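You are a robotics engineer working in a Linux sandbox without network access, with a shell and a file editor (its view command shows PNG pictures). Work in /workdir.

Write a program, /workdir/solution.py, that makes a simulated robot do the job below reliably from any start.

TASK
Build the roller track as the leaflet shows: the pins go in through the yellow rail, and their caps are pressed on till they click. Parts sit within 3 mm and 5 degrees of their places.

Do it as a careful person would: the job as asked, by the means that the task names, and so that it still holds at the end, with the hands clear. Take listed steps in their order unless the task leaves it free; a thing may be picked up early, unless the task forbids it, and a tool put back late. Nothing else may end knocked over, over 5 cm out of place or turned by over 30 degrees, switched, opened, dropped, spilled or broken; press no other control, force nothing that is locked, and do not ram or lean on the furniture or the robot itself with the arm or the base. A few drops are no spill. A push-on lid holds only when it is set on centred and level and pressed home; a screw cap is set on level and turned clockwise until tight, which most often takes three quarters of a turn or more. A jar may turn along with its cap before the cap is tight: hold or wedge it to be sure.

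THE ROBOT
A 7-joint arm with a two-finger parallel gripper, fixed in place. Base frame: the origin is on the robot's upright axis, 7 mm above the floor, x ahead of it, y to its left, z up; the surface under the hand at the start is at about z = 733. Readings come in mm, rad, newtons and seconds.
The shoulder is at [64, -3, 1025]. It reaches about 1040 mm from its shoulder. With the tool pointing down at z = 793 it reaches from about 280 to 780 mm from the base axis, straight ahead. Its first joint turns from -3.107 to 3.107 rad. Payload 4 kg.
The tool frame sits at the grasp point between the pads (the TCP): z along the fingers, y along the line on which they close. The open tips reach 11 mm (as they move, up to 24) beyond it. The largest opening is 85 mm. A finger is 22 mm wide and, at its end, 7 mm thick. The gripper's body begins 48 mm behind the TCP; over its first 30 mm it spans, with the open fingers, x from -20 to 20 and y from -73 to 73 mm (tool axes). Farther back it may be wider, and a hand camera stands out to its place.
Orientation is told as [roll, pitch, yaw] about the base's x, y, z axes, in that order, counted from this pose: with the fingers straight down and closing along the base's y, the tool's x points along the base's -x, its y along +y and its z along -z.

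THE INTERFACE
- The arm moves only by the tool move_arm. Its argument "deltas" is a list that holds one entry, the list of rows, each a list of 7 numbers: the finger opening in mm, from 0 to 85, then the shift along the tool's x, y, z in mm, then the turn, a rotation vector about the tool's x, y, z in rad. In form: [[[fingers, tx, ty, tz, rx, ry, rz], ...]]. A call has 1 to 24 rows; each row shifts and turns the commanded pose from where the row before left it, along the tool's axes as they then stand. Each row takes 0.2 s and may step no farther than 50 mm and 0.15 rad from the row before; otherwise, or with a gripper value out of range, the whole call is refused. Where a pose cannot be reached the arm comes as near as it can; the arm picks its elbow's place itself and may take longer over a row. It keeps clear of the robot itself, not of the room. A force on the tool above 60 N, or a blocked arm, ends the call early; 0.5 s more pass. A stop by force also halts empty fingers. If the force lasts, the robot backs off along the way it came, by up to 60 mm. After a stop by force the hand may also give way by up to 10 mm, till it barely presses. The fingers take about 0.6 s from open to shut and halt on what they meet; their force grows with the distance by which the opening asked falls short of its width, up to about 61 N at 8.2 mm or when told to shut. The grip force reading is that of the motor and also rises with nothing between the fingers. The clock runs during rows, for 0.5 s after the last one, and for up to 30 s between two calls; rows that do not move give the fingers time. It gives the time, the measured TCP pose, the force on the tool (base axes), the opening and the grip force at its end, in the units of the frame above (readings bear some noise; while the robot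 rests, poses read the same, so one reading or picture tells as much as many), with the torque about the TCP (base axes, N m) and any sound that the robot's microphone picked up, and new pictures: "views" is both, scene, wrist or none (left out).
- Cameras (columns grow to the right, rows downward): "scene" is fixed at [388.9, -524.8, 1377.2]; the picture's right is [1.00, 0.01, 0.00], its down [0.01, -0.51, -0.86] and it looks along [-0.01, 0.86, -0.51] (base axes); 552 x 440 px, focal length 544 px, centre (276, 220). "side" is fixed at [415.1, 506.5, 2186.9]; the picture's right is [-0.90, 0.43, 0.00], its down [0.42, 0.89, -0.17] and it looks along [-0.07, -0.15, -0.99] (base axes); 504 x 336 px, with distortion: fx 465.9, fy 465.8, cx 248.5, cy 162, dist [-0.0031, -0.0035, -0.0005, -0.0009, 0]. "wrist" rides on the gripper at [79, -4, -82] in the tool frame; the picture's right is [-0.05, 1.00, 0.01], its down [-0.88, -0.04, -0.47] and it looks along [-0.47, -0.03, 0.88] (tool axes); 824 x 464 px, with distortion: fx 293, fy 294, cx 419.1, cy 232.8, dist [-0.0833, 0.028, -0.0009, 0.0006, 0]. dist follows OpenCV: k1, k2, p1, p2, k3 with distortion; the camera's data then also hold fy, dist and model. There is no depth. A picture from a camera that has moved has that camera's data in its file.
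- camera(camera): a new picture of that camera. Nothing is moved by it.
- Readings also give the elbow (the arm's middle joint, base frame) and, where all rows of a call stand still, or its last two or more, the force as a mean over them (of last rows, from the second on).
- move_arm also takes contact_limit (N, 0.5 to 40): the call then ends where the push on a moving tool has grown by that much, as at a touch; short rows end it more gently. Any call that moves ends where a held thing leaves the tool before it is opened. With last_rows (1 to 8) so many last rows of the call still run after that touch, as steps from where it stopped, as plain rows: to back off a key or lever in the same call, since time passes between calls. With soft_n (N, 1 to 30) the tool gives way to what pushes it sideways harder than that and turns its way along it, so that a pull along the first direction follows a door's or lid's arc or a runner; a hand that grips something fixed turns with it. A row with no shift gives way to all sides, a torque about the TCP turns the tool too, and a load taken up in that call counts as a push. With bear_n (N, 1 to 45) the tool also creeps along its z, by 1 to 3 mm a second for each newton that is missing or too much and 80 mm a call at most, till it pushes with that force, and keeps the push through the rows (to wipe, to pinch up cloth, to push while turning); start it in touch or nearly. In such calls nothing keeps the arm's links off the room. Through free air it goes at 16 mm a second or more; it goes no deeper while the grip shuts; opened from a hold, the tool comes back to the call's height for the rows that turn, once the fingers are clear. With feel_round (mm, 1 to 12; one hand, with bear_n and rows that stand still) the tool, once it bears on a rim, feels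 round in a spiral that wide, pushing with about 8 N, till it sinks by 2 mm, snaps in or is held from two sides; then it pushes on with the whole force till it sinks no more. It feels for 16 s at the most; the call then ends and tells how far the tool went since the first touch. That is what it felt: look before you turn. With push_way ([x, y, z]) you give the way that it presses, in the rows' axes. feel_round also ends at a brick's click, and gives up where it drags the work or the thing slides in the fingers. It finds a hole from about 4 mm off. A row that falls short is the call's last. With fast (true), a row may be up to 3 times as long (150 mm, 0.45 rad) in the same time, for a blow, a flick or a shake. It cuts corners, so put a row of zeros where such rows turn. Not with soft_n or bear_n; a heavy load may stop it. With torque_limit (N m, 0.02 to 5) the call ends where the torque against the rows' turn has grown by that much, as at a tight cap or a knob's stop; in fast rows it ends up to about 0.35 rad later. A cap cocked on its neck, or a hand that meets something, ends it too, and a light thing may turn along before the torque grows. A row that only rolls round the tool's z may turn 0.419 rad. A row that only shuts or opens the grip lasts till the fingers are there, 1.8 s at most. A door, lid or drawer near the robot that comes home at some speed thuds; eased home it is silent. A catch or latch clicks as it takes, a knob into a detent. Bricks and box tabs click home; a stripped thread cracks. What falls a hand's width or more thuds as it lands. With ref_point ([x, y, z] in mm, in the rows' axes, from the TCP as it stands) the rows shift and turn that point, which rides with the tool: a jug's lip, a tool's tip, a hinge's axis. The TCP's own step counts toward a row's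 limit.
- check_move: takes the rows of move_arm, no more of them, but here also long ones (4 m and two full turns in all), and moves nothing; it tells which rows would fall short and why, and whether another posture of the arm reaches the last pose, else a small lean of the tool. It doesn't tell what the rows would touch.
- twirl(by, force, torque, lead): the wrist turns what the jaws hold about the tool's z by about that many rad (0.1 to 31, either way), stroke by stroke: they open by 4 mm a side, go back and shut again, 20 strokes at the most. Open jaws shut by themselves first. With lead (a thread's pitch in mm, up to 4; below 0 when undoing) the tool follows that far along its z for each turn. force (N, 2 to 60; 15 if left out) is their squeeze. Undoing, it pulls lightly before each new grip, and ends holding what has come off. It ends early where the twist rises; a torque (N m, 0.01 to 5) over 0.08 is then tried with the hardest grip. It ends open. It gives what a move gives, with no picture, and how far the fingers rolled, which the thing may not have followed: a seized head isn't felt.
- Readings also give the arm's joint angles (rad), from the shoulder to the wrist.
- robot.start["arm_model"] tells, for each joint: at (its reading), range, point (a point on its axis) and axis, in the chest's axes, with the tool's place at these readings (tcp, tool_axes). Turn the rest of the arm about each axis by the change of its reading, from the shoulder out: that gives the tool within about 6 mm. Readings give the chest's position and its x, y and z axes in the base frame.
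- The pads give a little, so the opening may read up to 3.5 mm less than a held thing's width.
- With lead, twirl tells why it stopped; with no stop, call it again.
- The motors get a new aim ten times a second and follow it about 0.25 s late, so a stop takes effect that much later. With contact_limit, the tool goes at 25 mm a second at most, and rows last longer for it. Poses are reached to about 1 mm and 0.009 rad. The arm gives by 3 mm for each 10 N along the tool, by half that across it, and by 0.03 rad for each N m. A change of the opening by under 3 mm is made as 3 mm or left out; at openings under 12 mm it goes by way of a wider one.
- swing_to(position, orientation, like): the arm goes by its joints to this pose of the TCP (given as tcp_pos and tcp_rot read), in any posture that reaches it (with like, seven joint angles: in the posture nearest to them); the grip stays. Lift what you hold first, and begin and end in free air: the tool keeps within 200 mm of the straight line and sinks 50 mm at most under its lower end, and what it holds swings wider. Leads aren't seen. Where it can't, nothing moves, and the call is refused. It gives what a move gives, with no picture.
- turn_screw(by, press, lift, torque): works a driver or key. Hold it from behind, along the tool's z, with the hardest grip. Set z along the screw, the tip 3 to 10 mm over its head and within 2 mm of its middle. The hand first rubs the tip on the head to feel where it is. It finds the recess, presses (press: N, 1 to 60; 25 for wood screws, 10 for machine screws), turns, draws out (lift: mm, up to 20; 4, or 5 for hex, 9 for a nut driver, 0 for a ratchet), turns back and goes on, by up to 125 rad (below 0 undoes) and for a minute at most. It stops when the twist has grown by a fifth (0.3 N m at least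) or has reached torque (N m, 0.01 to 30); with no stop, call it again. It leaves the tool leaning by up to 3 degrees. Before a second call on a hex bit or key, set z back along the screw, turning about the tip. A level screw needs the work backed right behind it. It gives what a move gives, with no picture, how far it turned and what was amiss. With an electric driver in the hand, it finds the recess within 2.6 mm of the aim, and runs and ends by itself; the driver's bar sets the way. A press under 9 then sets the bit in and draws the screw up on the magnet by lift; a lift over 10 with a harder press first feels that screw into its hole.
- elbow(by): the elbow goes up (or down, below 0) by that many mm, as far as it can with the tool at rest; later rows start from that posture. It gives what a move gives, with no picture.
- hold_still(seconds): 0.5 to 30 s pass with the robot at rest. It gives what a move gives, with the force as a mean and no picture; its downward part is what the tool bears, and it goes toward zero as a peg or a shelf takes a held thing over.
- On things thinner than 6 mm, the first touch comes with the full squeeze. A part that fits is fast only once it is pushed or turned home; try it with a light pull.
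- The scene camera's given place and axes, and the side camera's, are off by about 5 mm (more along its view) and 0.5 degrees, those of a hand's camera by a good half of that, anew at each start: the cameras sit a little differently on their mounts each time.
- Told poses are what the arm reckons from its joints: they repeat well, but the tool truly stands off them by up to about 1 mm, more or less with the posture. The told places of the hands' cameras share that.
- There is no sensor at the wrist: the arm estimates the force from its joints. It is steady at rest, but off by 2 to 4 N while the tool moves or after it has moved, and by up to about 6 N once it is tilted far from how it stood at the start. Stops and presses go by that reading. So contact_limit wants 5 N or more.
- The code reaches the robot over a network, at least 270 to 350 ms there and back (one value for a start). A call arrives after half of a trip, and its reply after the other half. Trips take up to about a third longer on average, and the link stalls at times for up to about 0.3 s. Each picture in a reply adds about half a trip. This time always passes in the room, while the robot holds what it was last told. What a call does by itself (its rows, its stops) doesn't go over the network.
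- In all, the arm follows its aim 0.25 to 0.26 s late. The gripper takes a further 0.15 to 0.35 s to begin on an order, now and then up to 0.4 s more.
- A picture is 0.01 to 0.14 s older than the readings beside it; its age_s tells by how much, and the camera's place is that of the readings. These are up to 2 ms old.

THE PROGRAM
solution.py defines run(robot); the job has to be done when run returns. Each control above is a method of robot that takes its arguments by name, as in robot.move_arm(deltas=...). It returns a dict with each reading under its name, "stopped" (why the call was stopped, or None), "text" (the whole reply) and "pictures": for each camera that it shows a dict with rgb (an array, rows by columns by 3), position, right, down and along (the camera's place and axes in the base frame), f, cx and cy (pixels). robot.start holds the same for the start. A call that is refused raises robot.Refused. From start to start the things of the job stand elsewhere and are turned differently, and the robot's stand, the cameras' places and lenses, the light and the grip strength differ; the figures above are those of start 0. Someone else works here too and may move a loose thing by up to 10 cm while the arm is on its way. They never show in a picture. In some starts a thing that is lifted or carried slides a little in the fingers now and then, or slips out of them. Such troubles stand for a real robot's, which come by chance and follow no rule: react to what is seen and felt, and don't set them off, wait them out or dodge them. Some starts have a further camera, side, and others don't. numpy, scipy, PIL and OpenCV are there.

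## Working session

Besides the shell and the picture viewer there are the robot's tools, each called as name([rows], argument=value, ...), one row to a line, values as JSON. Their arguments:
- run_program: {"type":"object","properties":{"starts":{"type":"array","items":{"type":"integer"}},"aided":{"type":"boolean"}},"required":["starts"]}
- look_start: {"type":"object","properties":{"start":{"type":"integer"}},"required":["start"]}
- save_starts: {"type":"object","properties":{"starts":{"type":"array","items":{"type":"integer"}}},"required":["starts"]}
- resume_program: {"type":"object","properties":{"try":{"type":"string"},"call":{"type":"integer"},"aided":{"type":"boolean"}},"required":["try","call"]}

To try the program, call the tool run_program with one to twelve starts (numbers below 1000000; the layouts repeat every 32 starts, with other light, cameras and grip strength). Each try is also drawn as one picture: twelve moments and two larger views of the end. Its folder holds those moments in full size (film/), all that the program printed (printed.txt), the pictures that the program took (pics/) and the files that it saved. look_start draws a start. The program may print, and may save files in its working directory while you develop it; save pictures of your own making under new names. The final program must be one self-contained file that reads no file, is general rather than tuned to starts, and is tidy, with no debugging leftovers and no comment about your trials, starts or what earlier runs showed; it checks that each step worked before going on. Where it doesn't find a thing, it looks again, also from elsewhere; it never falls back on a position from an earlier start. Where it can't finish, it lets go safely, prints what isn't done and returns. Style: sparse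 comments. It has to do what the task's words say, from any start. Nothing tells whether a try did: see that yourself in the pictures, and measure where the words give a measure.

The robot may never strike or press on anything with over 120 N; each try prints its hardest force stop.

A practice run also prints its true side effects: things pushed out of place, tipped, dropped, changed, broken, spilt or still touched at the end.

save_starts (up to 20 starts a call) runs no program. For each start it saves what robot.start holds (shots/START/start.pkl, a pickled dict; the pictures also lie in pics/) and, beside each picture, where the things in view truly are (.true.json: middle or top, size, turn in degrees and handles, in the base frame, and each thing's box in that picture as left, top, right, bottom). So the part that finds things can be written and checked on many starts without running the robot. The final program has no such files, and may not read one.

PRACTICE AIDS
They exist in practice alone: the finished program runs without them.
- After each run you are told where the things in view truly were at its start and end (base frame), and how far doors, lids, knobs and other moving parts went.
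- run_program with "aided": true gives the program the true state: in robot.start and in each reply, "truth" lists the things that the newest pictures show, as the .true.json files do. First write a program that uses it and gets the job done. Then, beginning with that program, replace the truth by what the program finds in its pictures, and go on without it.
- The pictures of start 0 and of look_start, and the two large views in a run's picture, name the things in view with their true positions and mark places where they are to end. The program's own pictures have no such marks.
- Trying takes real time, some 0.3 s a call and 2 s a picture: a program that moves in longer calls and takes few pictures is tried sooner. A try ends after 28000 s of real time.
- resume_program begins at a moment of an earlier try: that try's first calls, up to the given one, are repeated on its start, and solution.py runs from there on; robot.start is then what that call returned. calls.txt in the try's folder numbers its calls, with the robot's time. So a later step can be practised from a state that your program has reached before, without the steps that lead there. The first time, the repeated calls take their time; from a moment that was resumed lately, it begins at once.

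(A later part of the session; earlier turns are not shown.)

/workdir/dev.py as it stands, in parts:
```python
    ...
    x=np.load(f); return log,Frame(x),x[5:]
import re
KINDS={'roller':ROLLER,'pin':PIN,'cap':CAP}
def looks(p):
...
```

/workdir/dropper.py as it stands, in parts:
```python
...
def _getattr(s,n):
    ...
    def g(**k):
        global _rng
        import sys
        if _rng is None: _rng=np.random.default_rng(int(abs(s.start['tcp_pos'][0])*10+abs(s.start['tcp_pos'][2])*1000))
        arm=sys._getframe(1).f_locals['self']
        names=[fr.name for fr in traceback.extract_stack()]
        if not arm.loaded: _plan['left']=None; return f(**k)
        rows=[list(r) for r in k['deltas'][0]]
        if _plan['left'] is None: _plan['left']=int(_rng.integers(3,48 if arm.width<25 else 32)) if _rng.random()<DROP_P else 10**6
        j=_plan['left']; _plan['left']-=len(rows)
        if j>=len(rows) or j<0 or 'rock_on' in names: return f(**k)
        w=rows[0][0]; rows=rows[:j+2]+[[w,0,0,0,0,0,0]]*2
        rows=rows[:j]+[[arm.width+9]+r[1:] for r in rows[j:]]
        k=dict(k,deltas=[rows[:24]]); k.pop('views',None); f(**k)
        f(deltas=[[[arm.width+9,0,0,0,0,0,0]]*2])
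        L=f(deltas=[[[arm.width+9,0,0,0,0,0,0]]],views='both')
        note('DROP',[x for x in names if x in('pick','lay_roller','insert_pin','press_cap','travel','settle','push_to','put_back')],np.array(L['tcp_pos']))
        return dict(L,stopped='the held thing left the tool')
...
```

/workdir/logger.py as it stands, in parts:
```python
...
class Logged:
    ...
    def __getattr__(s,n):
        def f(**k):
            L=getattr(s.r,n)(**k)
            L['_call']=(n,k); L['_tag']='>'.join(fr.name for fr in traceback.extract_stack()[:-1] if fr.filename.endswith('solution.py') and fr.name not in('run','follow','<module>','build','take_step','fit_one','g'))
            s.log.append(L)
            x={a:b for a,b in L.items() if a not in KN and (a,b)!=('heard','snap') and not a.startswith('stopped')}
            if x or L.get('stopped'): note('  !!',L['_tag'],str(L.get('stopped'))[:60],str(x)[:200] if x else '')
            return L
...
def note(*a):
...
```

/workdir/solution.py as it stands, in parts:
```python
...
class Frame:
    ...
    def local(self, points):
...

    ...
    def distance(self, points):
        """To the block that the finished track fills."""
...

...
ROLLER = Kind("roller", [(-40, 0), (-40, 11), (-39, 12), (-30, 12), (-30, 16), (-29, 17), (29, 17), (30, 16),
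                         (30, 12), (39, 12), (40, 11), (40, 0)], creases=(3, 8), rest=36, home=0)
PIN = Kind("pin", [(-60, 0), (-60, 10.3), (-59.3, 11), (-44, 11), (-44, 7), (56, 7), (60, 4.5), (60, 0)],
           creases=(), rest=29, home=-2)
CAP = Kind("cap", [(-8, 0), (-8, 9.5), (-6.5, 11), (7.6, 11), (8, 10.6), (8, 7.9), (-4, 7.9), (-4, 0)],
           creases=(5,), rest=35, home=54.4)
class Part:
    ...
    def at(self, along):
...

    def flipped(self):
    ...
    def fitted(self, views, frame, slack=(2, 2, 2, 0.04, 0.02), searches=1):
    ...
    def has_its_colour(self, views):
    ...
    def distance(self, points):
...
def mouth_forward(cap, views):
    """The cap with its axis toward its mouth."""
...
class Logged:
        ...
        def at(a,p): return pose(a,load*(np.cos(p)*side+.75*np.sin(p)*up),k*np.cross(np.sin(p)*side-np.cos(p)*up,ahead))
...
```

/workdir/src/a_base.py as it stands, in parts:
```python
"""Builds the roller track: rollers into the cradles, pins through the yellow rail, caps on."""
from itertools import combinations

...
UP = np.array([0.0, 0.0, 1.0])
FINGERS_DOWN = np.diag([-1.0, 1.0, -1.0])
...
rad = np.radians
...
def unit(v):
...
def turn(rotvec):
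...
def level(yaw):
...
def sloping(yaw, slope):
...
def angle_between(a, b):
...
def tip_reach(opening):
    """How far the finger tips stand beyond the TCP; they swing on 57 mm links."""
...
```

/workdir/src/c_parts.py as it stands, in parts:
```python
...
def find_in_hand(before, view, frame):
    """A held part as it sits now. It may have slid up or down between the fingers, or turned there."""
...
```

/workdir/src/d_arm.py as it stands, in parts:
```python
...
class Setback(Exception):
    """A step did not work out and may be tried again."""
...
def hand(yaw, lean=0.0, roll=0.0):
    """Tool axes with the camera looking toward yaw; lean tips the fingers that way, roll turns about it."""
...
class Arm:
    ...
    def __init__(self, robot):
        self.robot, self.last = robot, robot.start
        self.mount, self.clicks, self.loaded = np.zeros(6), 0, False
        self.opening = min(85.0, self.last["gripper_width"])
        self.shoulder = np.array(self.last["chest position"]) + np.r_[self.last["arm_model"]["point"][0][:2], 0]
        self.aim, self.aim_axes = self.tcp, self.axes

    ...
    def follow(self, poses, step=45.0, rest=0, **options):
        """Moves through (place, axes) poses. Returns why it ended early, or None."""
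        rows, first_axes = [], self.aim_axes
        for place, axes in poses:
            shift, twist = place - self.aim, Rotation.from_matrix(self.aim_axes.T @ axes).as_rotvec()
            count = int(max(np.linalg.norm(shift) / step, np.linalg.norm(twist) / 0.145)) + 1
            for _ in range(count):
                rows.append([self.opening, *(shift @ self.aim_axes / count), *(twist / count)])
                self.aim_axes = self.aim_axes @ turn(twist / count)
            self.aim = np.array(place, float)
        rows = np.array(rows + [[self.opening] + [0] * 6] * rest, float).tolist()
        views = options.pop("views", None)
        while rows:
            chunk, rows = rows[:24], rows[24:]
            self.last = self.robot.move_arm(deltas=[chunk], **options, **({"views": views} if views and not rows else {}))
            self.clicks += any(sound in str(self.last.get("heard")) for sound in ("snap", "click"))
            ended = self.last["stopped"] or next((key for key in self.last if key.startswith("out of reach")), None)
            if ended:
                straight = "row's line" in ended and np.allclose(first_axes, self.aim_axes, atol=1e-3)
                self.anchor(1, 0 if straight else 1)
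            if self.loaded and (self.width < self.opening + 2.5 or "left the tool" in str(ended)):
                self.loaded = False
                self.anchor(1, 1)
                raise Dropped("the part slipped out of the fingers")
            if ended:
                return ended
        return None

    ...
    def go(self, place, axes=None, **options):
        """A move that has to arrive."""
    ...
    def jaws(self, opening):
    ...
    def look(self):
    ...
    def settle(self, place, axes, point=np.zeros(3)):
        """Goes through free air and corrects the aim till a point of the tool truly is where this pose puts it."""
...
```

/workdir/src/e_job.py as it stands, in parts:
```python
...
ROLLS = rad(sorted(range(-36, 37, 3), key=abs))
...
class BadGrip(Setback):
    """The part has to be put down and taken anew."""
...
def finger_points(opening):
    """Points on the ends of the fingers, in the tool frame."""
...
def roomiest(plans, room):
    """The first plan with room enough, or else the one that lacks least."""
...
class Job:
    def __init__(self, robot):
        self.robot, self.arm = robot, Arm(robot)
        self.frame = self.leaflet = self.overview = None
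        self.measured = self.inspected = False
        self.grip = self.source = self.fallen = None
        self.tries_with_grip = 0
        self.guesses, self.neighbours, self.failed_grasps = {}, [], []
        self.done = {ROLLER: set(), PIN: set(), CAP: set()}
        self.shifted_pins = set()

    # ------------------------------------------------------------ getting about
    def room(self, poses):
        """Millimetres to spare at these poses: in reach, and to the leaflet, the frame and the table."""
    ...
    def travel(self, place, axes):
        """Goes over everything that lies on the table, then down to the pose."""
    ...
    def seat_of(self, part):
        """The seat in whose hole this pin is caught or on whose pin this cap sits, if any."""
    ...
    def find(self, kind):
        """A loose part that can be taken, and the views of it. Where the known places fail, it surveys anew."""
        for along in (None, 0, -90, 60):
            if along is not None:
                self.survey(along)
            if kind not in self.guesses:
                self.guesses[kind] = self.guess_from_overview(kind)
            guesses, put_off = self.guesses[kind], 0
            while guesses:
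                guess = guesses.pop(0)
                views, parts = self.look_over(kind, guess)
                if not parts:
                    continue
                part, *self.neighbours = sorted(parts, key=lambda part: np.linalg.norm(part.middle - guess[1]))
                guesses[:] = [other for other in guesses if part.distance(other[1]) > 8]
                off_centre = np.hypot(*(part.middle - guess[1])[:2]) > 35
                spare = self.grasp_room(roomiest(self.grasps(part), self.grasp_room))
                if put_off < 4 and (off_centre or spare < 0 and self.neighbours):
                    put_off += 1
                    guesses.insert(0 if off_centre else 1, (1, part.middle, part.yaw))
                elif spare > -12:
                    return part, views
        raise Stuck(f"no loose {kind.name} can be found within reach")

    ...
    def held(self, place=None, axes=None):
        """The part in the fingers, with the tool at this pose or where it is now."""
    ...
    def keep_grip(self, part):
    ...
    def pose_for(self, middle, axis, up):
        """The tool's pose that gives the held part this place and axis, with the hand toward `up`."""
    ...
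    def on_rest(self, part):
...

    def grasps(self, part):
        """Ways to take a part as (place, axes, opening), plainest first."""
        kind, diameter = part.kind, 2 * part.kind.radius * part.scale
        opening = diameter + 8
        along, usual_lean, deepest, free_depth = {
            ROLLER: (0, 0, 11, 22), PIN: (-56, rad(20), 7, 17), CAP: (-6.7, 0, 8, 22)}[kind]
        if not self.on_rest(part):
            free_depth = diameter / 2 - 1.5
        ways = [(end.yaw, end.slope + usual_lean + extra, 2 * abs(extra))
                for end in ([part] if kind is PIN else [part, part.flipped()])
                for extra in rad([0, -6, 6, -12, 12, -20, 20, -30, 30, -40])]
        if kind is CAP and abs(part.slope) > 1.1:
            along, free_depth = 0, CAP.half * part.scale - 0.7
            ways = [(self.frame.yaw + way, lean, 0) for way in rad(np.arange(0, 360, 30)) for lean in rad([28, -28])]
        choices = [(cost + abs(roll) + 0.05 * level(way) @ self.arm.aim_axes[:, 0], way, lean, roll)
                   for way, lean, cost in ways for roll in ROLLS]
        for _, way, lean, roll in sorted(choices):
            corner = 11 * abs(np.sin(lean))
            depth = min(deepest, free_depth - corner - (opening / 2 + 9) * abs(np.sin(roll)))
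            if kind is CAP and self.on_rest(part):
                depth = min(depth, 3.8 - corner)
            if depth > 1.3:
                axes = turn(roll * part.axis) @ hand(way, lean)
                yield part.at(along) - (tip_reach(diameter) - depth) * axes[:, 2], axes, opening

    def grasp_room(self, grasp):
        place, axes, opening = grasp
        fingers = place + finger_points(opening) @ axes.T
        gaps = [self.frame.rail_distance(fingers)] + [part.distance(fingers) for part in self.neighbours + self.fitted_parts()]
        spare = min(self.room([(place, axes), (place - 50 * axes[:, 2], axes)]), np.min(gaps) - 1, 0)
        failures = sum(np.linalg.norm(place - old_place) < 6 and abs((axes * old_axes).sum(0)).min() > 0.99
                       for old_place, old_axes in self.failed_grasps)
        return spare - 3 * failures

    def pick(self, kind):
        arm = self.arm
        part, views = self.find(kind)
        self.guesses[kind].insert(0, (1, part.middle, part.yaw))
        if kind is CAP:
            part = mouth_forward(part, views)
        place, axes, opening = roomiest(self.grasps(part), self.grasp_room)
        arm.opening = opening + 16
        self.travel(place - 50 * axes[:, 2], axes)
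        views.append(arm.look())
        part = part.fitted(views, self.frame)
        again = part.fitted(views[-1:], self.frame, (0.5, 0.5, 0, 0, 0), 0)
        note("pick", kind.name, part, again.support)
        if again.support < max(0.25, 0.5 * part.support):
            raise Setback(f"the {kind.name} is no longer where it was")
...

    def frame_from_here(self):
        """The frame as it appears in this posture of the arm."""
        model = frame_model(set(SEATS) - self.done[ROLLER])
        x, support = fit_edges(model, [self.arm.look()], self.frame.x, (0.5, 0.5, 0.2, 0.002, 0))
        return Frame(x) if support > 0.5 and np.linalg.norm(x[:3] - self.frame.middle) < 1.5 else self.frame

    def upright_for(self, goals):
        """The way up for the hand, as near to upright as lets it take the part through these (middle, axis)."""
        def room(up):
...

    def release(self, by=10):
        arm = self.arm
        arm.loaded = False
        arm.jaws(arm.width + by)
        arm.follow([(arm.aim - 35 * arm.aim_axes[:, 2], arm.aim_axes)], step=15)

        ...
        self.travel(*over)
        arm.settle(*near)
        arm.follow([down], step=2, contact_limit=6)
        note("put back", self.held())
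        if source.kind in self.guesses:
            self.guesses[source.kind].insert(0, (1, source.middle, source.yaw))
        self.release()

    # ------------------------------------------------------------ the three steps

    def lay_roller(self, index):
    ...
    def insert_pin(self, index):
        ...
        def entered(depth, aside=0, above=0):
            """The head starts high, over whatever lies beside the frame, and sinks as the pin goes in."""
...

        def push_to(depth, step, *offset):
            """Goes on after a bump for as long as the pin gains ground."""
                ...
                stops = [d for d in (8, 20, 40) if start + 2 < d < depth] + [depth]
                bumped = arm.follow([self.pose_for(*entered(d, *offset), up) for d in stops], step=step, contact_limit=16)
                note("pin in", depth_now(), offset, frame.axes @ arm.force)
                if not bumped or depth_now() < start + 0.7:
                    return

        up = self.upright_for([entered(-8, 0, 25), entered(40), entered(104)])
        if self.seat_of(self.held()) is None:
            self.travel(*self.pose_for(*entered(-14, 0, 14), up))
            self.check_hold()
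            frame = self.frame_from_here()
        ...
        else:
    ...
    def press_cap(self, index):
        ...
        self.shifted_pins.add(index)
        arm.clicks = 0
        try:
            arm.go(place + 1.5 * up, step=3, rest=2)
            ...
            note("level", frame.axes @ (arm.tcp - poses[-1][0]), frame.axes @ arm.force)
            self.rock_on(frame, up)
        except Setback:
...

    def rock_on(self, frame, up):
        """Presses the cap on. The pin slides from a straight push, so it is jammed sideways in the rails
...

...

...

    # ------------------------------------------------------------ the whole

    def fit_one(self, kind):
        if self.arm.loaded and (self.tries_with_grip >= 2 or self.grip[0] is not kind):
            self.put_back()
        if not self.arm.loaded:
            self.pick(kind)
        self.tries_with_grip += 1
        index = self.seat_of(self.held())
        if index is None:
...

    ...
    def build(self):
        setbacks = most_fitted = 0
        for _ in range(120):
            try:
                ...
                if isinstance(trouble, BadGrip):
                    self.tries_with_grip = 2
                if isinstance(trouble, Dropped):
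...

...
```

```bash
cd /workdir && grep -h "^#[0-9]* grip" runs/018*/notes.txt runs/021*/notes.txt | awk '{gsub(/\]/,"",$8); if ($8<-1.1||$8>1.1) print}' | cut -c1-80; python3 - <<'E'
s=open('src/e_job.py').read()
def rep(a,b,n=1):
    global s
    assert s.count(a)>=1,a
    assert n!=1 or s.count(a)==1,a
    s=s.replace(a,b)
def between(a,b,new):
    global s
    i=s.index(a); j=s.index(b,i); s=s[:i]+new+s[j:]
rep('''        self.grip = self.source = self.fallen = None
        self.tries_with_grip = 0
''','''        self.grip = self.source = self.fallen = None
        self.tries_left = 0
''')
rep('''        self.shifted_pins = set()
''','''        self.free_rests = {ROLLER: [], PIN: [], CAP: []}
        self.shifted_pins = set()
''')
rep('''                if put_off < 4 and (off_centre or spare < 0 and self.neighbours):''',
'''                awkward = spare < 0 or not self.on_rest(part) and self.seat_of(part) is None
                if put_off < 3 and (off_centre or awkward and guesses and self.neighbours):''')
rep("guesses.insert(0 if off_centre else 1, (1, part.middle, part.yaw))","guesses.insert(0 if off_centre else len(self.neighbours), (1, part.middle, part.yaw))")
between('    def grasps(self, part):','    def grasp_room','''    def grasps(self, part):
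        """Ways to take a part as (place, axes, its width there), plainest first."""
        kind, width = part.kind, 2 * part.kind.radius * part.scale
        along, usual_lean, deepest, free_depth = {
            ROLLER: (0, 0, 11, 22), PIN: (-56, rad(20), 7, 17), CAP: (-6.7, 0, 8, 22)}[kind]
        if kind is PIN and len(self.failed_grasps) % 3 and self.free_rests[PIN] and self.seat_of(part) is None:
            along, usual_lean, width = -10 if len(self.failed_grasps) % 3 == 1 else 12, 0, 14 * part.scale
        if not self.on_rest(part):
            free_depth = width / 2 - 1.5
        ways = [(end.yaw, end.slope + usual_lean + extra, 2 * abs(extra))
                for end in ([part] if kind is PIN else [part, part.flipped()])
                for extra in rad([0, -6, 6, -12, 12, -20, 20, -30, 30, -40])]
        if kind is CAP and abs(part.slope) > 1.1:
            along, free_depth = 0, CAP.half * part.scale - 0.7
            ways = [(self.frame.yaw + way, lean, 0) for way in rad(np.arange(0, 360, 30)) for lean in rad([28, -28])]
        choices = [(cost + abs(roll) + 0.05 * level(way) @ self.arm.aim_axes[:, 0], way, lean, roll)
                   for way, lean, cost in ways for roll in ROLLS]
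        for _, way, lean, roll in sorted(choices):
            corner = 11 * abs(np.sin(lean))
            depth = min(deepest, free_depth - corner - (width / 2 + 13) * abs(np.sin(roll)))
            if kind is CAP and self.on_rest(part):
                depth = min(depth, 3.8 - corner)
            if depth > 1.3:
                axes = turn(roll * part.axis) @ hand(way, lean)
                yield part.at(along) - (tip_reach(width) - depth) * axes[:, 2], axes, width

''')
rep('''        place, axes, opening = grasp
        fingers = place + finger_points(opening) @ axes.T''','''        place, axes, width = grasp
        fingers = place + finger_points(width + 8) @ axes.T''')
between('        place, axes, opening = roomiest(self.grasps(part), self.grasp_room)','    def frame_from_here','''        place, axes, width = roomiest(self.grasps(part), self.grasp_room)
        arm.opening = width + 24
        self.travel(place - 50 * axes[:, 2], axes)
        views.append(arm.look())
        part = part.fitted(views, self.frame)
        again = part.fitted(views[-1:], self.frame, (0.5, 0.5, 0, 0, 0), 0)
        note("pick", kind.name, part, again.support)
        if again.support < max(0.25, 0.5 * part.support):
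            raise Setback(f"the {kind.name} is no longer where it was")
        part = mouth_forward(again, views) if kind is CAP else again
        place, axes, width = roomiest(self.grasps(part), self.grasp_room)
        note("grasp", np.degrees(Rotation.from_matrix(axes @ FINGERS_DOWN).as_euler("ZXY")), self.grasp_room((place, axes, width)))
        over, arm.opening = (place - 50 * axes[:, 2], axes), width + 8
        if angle_between(axes[:, 0], arm.aim_axes[:, 0]) > 0.5:
            self.travel(*over)
        try:
            self.close_on(part, place, axes, width)
        except Setback:
            self.failed_grasps.append((place, axes))
            arm.jaws(width + 8)
            arm.follow([over], step=15)
            raise
        self.guesses[kind].pop(0)
        self.source, self.fallen = part, None
        if self.on_rest(part):
            self.free_rests[kind].insert(0, part)
        if self.seat_of(part) is None:
            arm.go(arm.aim - 12 * axes[:, 2] if abs(part.slope) > 0.1 else arm.aim + 12 * UP, step=6)
            arm.go(*over, step=20)
        elif kind is CAP:
            self.shifted_pins.add(self.seat_of(part))
            arm.go(arm.aim + 18 * self.frame.across, step=3)

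    def close_on(self, part, place, axes, width):
        arm, kind = self.arm, part.kind

        def check_depth():
            if (place - arm.tcp) @ axes[:, 2] > (5 if kind is ROLLER else 2.3):
                raise Setback(f"the fingers met something beside the {kind.name}")

        arm.settle(place - (kind.radius + 14) * axes[:, 2], axes)
        if arm.follow([(place, axes)], contact_limit=8):
            note("met", (place - arm.tcp) @ axes)
            arm.go(arm.aim - 0.5 * axes[:, 2])
        check_depth()
        arm.jaws(width - 7 if kind is ROLLER else 0)
        note("grip", arm.width, width, arm.last["gripper_force"], (arm.tcp - place) @ axes, arm.force)
        check_depth()
        if not width - 3 < arm.width < width + 1.2:
            raise Setback(f"the fingers did not close on the {kind.name}")
        self.keep_grip(part)
        self.grip = kind, self.grip[1] * [1, 0, 1], unit(self.grip[2] * [1, 0, 1])
        arm.loaded, self.failed_grasps = True, []
        by_the_shaft = width < 1.5 * kind.radius
        self.tries_left = 0 if by_the_shaft else 3

    def check_hold(self):
        """Sees how the part sits in the fingers now, and whether it can be fitted like that."""
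        view, before = self.arm.look(), self.held()
        part = find_in_hand(before, view, self.frame)
        note("hold", part.kind.name, self.frame.axes @ (part.middle - before.middle), np.degrees(part.slope - before.slope), part, self.arm.width)
        if part.support < 0.42 or not part.has_its_colour([view]) or part.distance(view.tcp + 20 * view.tool[:, 2]) > 3:
            raise BadGrip(f"the {part.kind.name} has left the finger tips")
        self.keep_grip(part)
        if not self.tries_left:
            raise BadGrip(f"the {part.kind.name} cannot be fitted as it is held")

''')
between('    def release(self','    # ------------------------------------------------------------ the three steps','''    def release(self, by):
        arm = self.arm
        arm.loaded = False
        arm.jaws(arm.width + by)
        arm.follow([(arm.aim - 35 * arm.aim_axes[:, 2], arm.aim_axes)], step=15)

    def put_back(self):
        """Lays the held part down as level as the hand can: on a free rest, a cap between the posts of a pin's."""
        arm, kind = self.arm, self.source.kind
        beds = self.free_rests[kind]
        if kind is CAP:
            beds = [Part(CAP, rest.at(5) - 6 * UP, np.cross(UP, rest.axis), rest.scale) for rest in self.free_rests[PIN]]

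        def poses(bed, way, tilt, roll):
            lowest = bed.middle + kind.half * abs(np.sin(tilt)) * UP
            return [self.pose_for(lowest + lift * UP, sloping(way, tilt), turn(roll * level(way)) @ UP)
                    for lift in (35, 10, -0.5)]

        plans = ((bed, bed.yaw + way, tilt, roll) for tilt in rad([0, 7, -7, 14, -14, 21, -21, 28, -28]) for roll in ROLLS
                 for bed in beds or [self.source] for way in ([0] if kind is PIN else [0, np.pi]))
        plan = roomiest(plans, lambda plan: self.room(poses(*plan)))
        over, near, down = poses(*plan)
        self.travel(*over)
        arm.settle(*near)
        arm.follow([down], step=2, contact_limit=6)
        note("put back", self.held(), np.degrees(plan[2:]))
        self.free_rests[kind] = [rest for rest in self.free_rests[kind] if rest is not plan[0]]
        if kind in self.guesses:
            self.guesses[kind].insert(0, (1, plan[0].middle, plan[0].yaw))
        self.release(6)

''')
rep('''        def push_to(depth, step, *offset):''','''        def push_to(depth, step, *offset):''')
rep('''step=step, contact_limit=16)
                note("pin in"''','''step=step,
                                    contact_limit=4 + 3 * step)
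                note("pin in"''')
rep('''            self.travel(*self.pose_for(*entered(-14, 0, 14), up))
''','''            self.travel(*self.pose_for(*before_rail, up))
''')
rep('''        up = self.upright_for([entered(-8, 0, 25), entered(40), entered(104)])
        if self.seat_of''','''        before_rail = entered(-22, -22 if index else 22, 9)
        up = self.upright_for([before_rail, entered(-4), entered(40), entered(104)])
        if self.seat_of''')
rep('''            up = self.upright_for([entered(-8, 0, 25), entered(40), entered(104)])''','''            up = self.upright_for([before_rail, entered(-4), entered(40), entered(104)])''')
rep('''        arm.clicks = 0
''','''        arm.clicked = False
''')
rep("self.rock_on(frame, up)","self.press_all_round(frame, up)")
between('    def rock_on(self','    # ------------------------------------------------------------ the whole','''    def press_all_round(self, frame, up):
        """Presses the cap on till it clicks. The loose pin would give way to a straight push, so the cap
        bears on it from each side in turn, slightly askew, which draws the two together."""
        arm, ahead = self.arm, -frame.across
        side = np.cross(up, ahead)
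        centre = self.held().at(4.5)

        def pose(advance, load=0, skew=0, phase=0):
            axis = unit(ahead - skew * (np.sin(phase) * side - np.cos(phase) * up) * -1)
            shift = advance * ahead + load * (np.cos(phase) * side + 0.7 * np.sin(phase) * up)
            return self.pose_for(centre + shift - 4.5 * frame.scale * axis, axis, up)

        def gone():
            return self.held().at(4.5) - centre

        arm.go(*pose(0, 11, 0.05), step=5, rest=2)
        for load, skew in np.linspace((11, 0.05), (20, 0.075), 12):
            if arm.clicked or gone() @ side > 6:
                break
            start = gone() @ ahead
            arm.follow([pose(start + 0.3 * phase, load, skew, phase) for phase in np.linspace(0, 2 * np.pi, 13)[1:]])
            note("round", load, "now", frame.axes @ gone(), "gap", frame.local(self.held().at(8))[1] - 46, frame.axes @ arm.force, arm.width, "SNAP" * arm.clicked)
        arm.follow([pose(gone() @ ahead)], step=3, rest=2)
        if not arm.clicked:
            raise Setback("the cap did not click")

''')
rep("axis = unit(ahead - skew * (np.sin(phase) * side - np.cos(phase) * up) * -1)","axis = unit(ahead + skew * (np.sin(phase) * side - np.cos(phase) * up))")
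rep("(self.tries_with_grip >= 2 or self.grip[0] is not kind):","(not self.tries_left or self.grip[0] is not kind):")
between('''        if not self.arm.loaded:
            self.pick(kind)''','        index = self.seat_of(self.held())','''        elif not self.arm.loaded:
            self.pick(kind)
        else:
            self.fit_held(kind)

    def fit_held(self, kind):
        self.tries_left -= 1
''')
rep("self.tries_with_grip = 2","self.tries_left = 0")
rep("for _ in range(120):","for _ in range(160):")
open('src/e_job.py','w').write(s)
s=open('src/d_arm.py').read()
rep("self.mount, self.clicks, self.loaded = np.zeros(6), 0, False","self.mount, self.clicked, self.loaded = np.zeros(6), False, False")
rep('''            self.clicks += any(sound in str(self.last.get("heard")) for sound in ("snap", "click"))
''','''            for sound in re.findall("snap|click|pop", str(self.last.get("heard"))):
                self.clicked = sound != "pop"
''')
open('src/d_arm.py','w').write(s)
s=open('src/a_base.py').read()
rep("from itertools import","import re\nfrom itertools import")
open('src/a_base.py','w').write(s)
s=open('logger.py').read()
rep("'fit_one',","'fit_one','fit_held',")
open('logger.py','w').write(s)
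s=open('dropper.py').read()
rep("'rock_on'","'press_all_round'")
open('dropper.py','w').write(s)
E
python3 - <<'E'
from dev import *
a=np.array([1.,0,0]);up=UP;side=np.cross(up,a)
for p in (0,1.): print(turn(.05*np.cross(np.sin(p)*side-np.cos(p)*up,a))@a*100, 100*unit(a+.05*(np.sin(p)*side-np.cos(p)*up)))
E
python3 build.py logger.py; python3 -m pyflakes solution.py 2>&1 | head
```

```text
#70 grip 32.70 33.00 52.40 [-0.92 -0.40 -0.48 [-0.23 -0.88 0.03]
#93 grip 32.70 33.00 52.50 [-0.01 0.39 -0.17 [1.6 -0.34 1.3]
#117 grip 32.70 33.00 52.70 [-0.20 0.20 -0.46 [-0.61 0.03 2.0]
#145 grip 21.10 21.35 87.70 [0.74 0.03 -0.29 [0.28 0.90 2.4]
#177 grip 21.10 21.35 87.70 [0.15 0.36 -0.43 [-0.07 -0.57 0.20]
#238 grip 21.10 21.35 87.50 [0.13 0.00 -0.21 [-1.3 0.36 0.29]
#268 grip 21.10 21.35 87.50 [-0.08 -0.30 -0.36 [-0.23 0.13 1.8]
#310 grip 21.10 21.35 88.30 [-0.77 -0.76 -0.17 [-2.5 -1.5 -0.15]
#43 grip 32.30 32.71 36.30 [0.25 -0.28 -0.98 [-0.25 -0.37 1.8]
#95 grip 32.30 32.71 36.30 [-0.08 0.24 -0.46 [-1.3 -0.20 -0.53]
#117 grip 32.30 32.71 37.00 [0.10 0.01 -0.41 [-2.2 0.74 2.2]
#200 grip 21.30 21.17 60.60 [-0.58 -0.57 -0.86 [-2.5 -1.3 2.2]
#271 grip 21.30 21.17 60.40 [0.55 0.11 -0.48 [-0.51 -0.97 1.5]
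#310 grip 21.30 21.17 60.90 [-0.09 -0.16 -0.14 [-0.68 -1.5 1.1]
#349 grip 21.30 21.17 60.50 [-0.25 -0.22 -0.46 [-0.24 -0.65 2.3]
#405 grip 21.30 21.17 60.90 [-0.01 -0.10 -0.25 [0.25 1.2 1.8]
#86 grip 31.20 32.54 44.60 [0.55 -0.32 -0.15 [-1.5 -0.79 0.02]
#205 grip 20.80 21.06 56.80 [0.62 -0.10 -0.11 [0.36 -0.39 1.2]
#64 grip 33.20 33.22 24.80 [0.28 -0.37 -0.30 [0.15 0.84 0.20]
#111 grip 33.20 33.22 25.00 [-0.16 -0.70 -0.47 [0.24 -1.4 0.02]
#169 grip 20.80 21.49 25.10 [0.17 0.45 -0.54 [0.03 -0.51 0.89]
#266 grip 21.70 21.49 24.60 [0.34 -0.38 -0.38 [-1.5 0.15 0.67]
#306 grip 21.70 21.49 24.40 [-0.13 -0.29 -0.19 [-0.98 0.25 2.8]
#393 grip 21.70 21.49 24.90 [0.09 0.01 -0.35 [-0.75 0.10 0.97]
#39 grip 31.60 31.85 85.20 [0.31 -0.17 -0.66 [-1.5 -0.99 2.2]
#64 grip 31.60 31.85 85.70 [0.37 0.14 -0.31 [-2.0 1.4 1.7]
#86 grip 31.60 31.85 85.90 [0.31 -0.21 -0.11 [-1.9 -0.65 0.11]
#131 grip 20.40 20.61 87.70 [0.24 -0.48 -0.05 [-3.0 -0.66 0.38]
#162 grip 20.40 20.61 87.70 [0.36 -0.16 -0.63 [-0.60 -0.21 1.8]
#193 grip 20.40 20.61 87.80 [-0.12 -0.61 -0.40 [-0.93 0.11 1.2]
#264 grip 20.40 20.61 87.50 [0.37 0.38 -0.40 [-0.45 -0.97 1.2]
#305 grip 20.70 20.61 87.90 [0.07 -0.04 -0.48 [-0.88 0.58 0.70]
#349 grip 20.70 20.61 87.60 [0.25 0.21 -0.71 [-1.4 -0.66 -0.61]
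#391 grip 20.40 20.61 87.40 [0.10 0.15 -0.50 [-0.82 -0.28 -0.61]
#41 grip 32.30 32.55 59.30 [0.02 -0.10 -0.12 [-1.4 -0.08 -0.53]
#64 grip 32.30 32.55 58.80 [-0.04 -0.09 -0.28 [-2.4 -1.0 1.8]
#90 grip 32.30 32.55 59.60 [-0.00 0.19 -0.15 [-0.06 -0.14 0.51]
#383 grip 21.10 21.06 61.00 [0.44 -0.29 -0.44 [-2.4 -0.27 0.09]
#427 grip 21.10 21.06 61.00 [-0.15 0.04 -0.18 [-1.3 0.14 -0.42]
#518 grip 21.10 21.06 60.60 [0.79 0.34 -0.30 [-2.3 -0.57 2.1]
#42 grip 33.30 33.57 49.10 [-0.06 -0.38 -0.72 [0.20 0.44 0.45]
#67 grip 33.60 33.57 49.40 [0.29 0.36 -0.72 [-0.34 0.28 0.54]
#94 grip 33.30 33.57 49.40 [0.21 0.07 -0.73 [0.08 0.27 1.3]
#117 grip 33.60 33.57 49.60 [-0.61 -0.21 -0.14 [0.09 1.4 1.0]
#179 grip 21.80 21.72 82.40 [0.02 0.09 -0.09 [0.06 0.81 1.5]
#212 grip 21.80 21.72 82.70 [-0.52 0.08 -0.17 [0.52 -0.07 -0.01]
#244 grip 21.80 21.72 82.50 [0.17 0.17 -0.15 [0.45 0.51 -0.36]
#281 grip 21.80 21.72 82.80 [-0.01 0.24 -0.08 [0.81 1.6 -0.50]
#324 grip 21.80 21.72 82.80 [-0.05 -0.36 -0.02 [0.24 0.58 0.86]
#40 grip 32.80 32.94 92.50 [0.16 0.17 -0.37 [0.38 0.54 2.6]
#62 grip 32.80 32.94 92.10 [-0.03 0.07 -0.80 [0.72 1.7 2.9]
#171 grip 21.20 21.31 94.40 [0.41 0.13 -0.03 [1.4 0.57 4.0]
#204 grip 21.20 21.31 94.40 [-0.10 0.08 -0.15 [0.63 1.1 1.4]
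#235 grip 21.20 21.31 95.00 [0.47 0.10 -0.57 [0.33 1.2 2.8]
#271 grip 21.20 21.31 94.60 [-0.38 0.10 -0.01 [0.88 -1.3 0.85]
#353 grip 21.20 21.31 94.60 [0.20 0.40 -0.20 [0.27 1.5 1.4]
#41 grip 32.00 32.41 93.50 [-0.00 -0.12 -0.49 [1.2 -0.13 -0.75]
#91 grip 32.00 32.41 92.90 [0.31 -0.37 -0.12 [0.67 -0.78 0.92]
#118 grip 32.00 32.41 93.00 [-0.96 0.15 -0.38 [-0.09 -1.4 1.0]
#145 grip 20.90 20.97 95.50 [-0.15 0.25 -0.59 [-0.84 -1.1 -0.32]
#206 grip 20.90 20.97 96.10 [-0.14 0.00 -0.30 [-0.37 -1.1 -0.10]
#400 grip 20.90 20.97 95.10 [-0.60 0.12 -0.75 [0.34 -0.33 0.68]
#447 grip 20.90 20.97 95.90 [0.15 0.27 -0.28 [1.2 -1.0 0.24]
#40 grip 32.30 32.70 35.70 [-0.22 -0.11 -0.96 [-0.98 -0.28 2.5]
#65 grip 32.30 32.70 36.70 [0.45 0.04 -0.35 [-0.80 0.06 0.54]
#88 grip 32.30 32.70 37.20 [0.76 0.22 -0.36 [-1.5 -0.63 3.3]
#110 grip 32.30 32.70 36.40 [0.45 -0.12 -0.61 [-0.64 0.86 0.96]
#139 grip 21.30 21.16 60.90 [0.49 -0.09 -0.49 [-1.3 -1.6 1.9]
#172 grip 21.30 21.16 60.40 [-0.05 -0.66 -0.87 [-0.84 -0.32 0.31]
#233 grip 21.30 21.16 60.70 [0.24 0.19 -0.05 [-1.1 -0.53 0.99]
#270 grip 21.30 21.16 60.70 [-0.12 0.20 -0.17 [-0.65 -0.89 2.1]
#333 grip 21.30 21.16 60.70 [0.35 0.33 -0.62 [-1.8 0.76 2.6]
#445 grip 21.30 21.16 60.70 [-0.15 0.07 -0.26 [-1.9 -0.21 -1.4]
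#493 grip 20.90 21.16 60.90 [-0.44 -0.04 -0.20 [-0.43 0.60 -0.72]
#541 grip 21.30 21.16 60.80 [-0.10 -0.11 -0.07 [-1.2 -1.2 0.97]
#621 grip 21.30 21.16 61.00 [0.00 -0.52 -0.22 [-2.0 0.08 1.3]
#39 grip 32.50 32.64 55.00 [0.37 0.15 -0.04 [-1.6 -0.33 0.86]
#63 grip 32.50 32.64 55.80 [-0.24 -0.23 -0.38 [-0.81 -0.52 1.3]
#89 grip 31.20 32.64 44.50 [-0.49 -0.06 -0.27 [-0.95 -0.39 2.3]
#113 grip 32.50 32.64 54.90 [0.25 -0.04 -0.21 [-1.6 -0.31 1.4]
#140 grip 20.80 21.12 56.80 [0.27 0.02 -0.11 [-0.95 -0.02 1.7]
#235 grip 20.80 21.12 56.70 [0.18 0.40 -0.00 [-2.1 -0.15 -0.20]
#272 grip 20.80 21.12 56.70 [0.64 0.22 -0.03 [-0.77 0.01 1.5]
#361 grip 21.20 21.12 56.50 [-0.10 0.34 -0.27 [-0.80 0.27 1.4]
[99.88  0.    5.  ] [99.88  0.   -4.99]
[99.88 -4.21  2.7 ] [99.88  4.2  -2.7 ]
python3.13: No module named pyflakes
```

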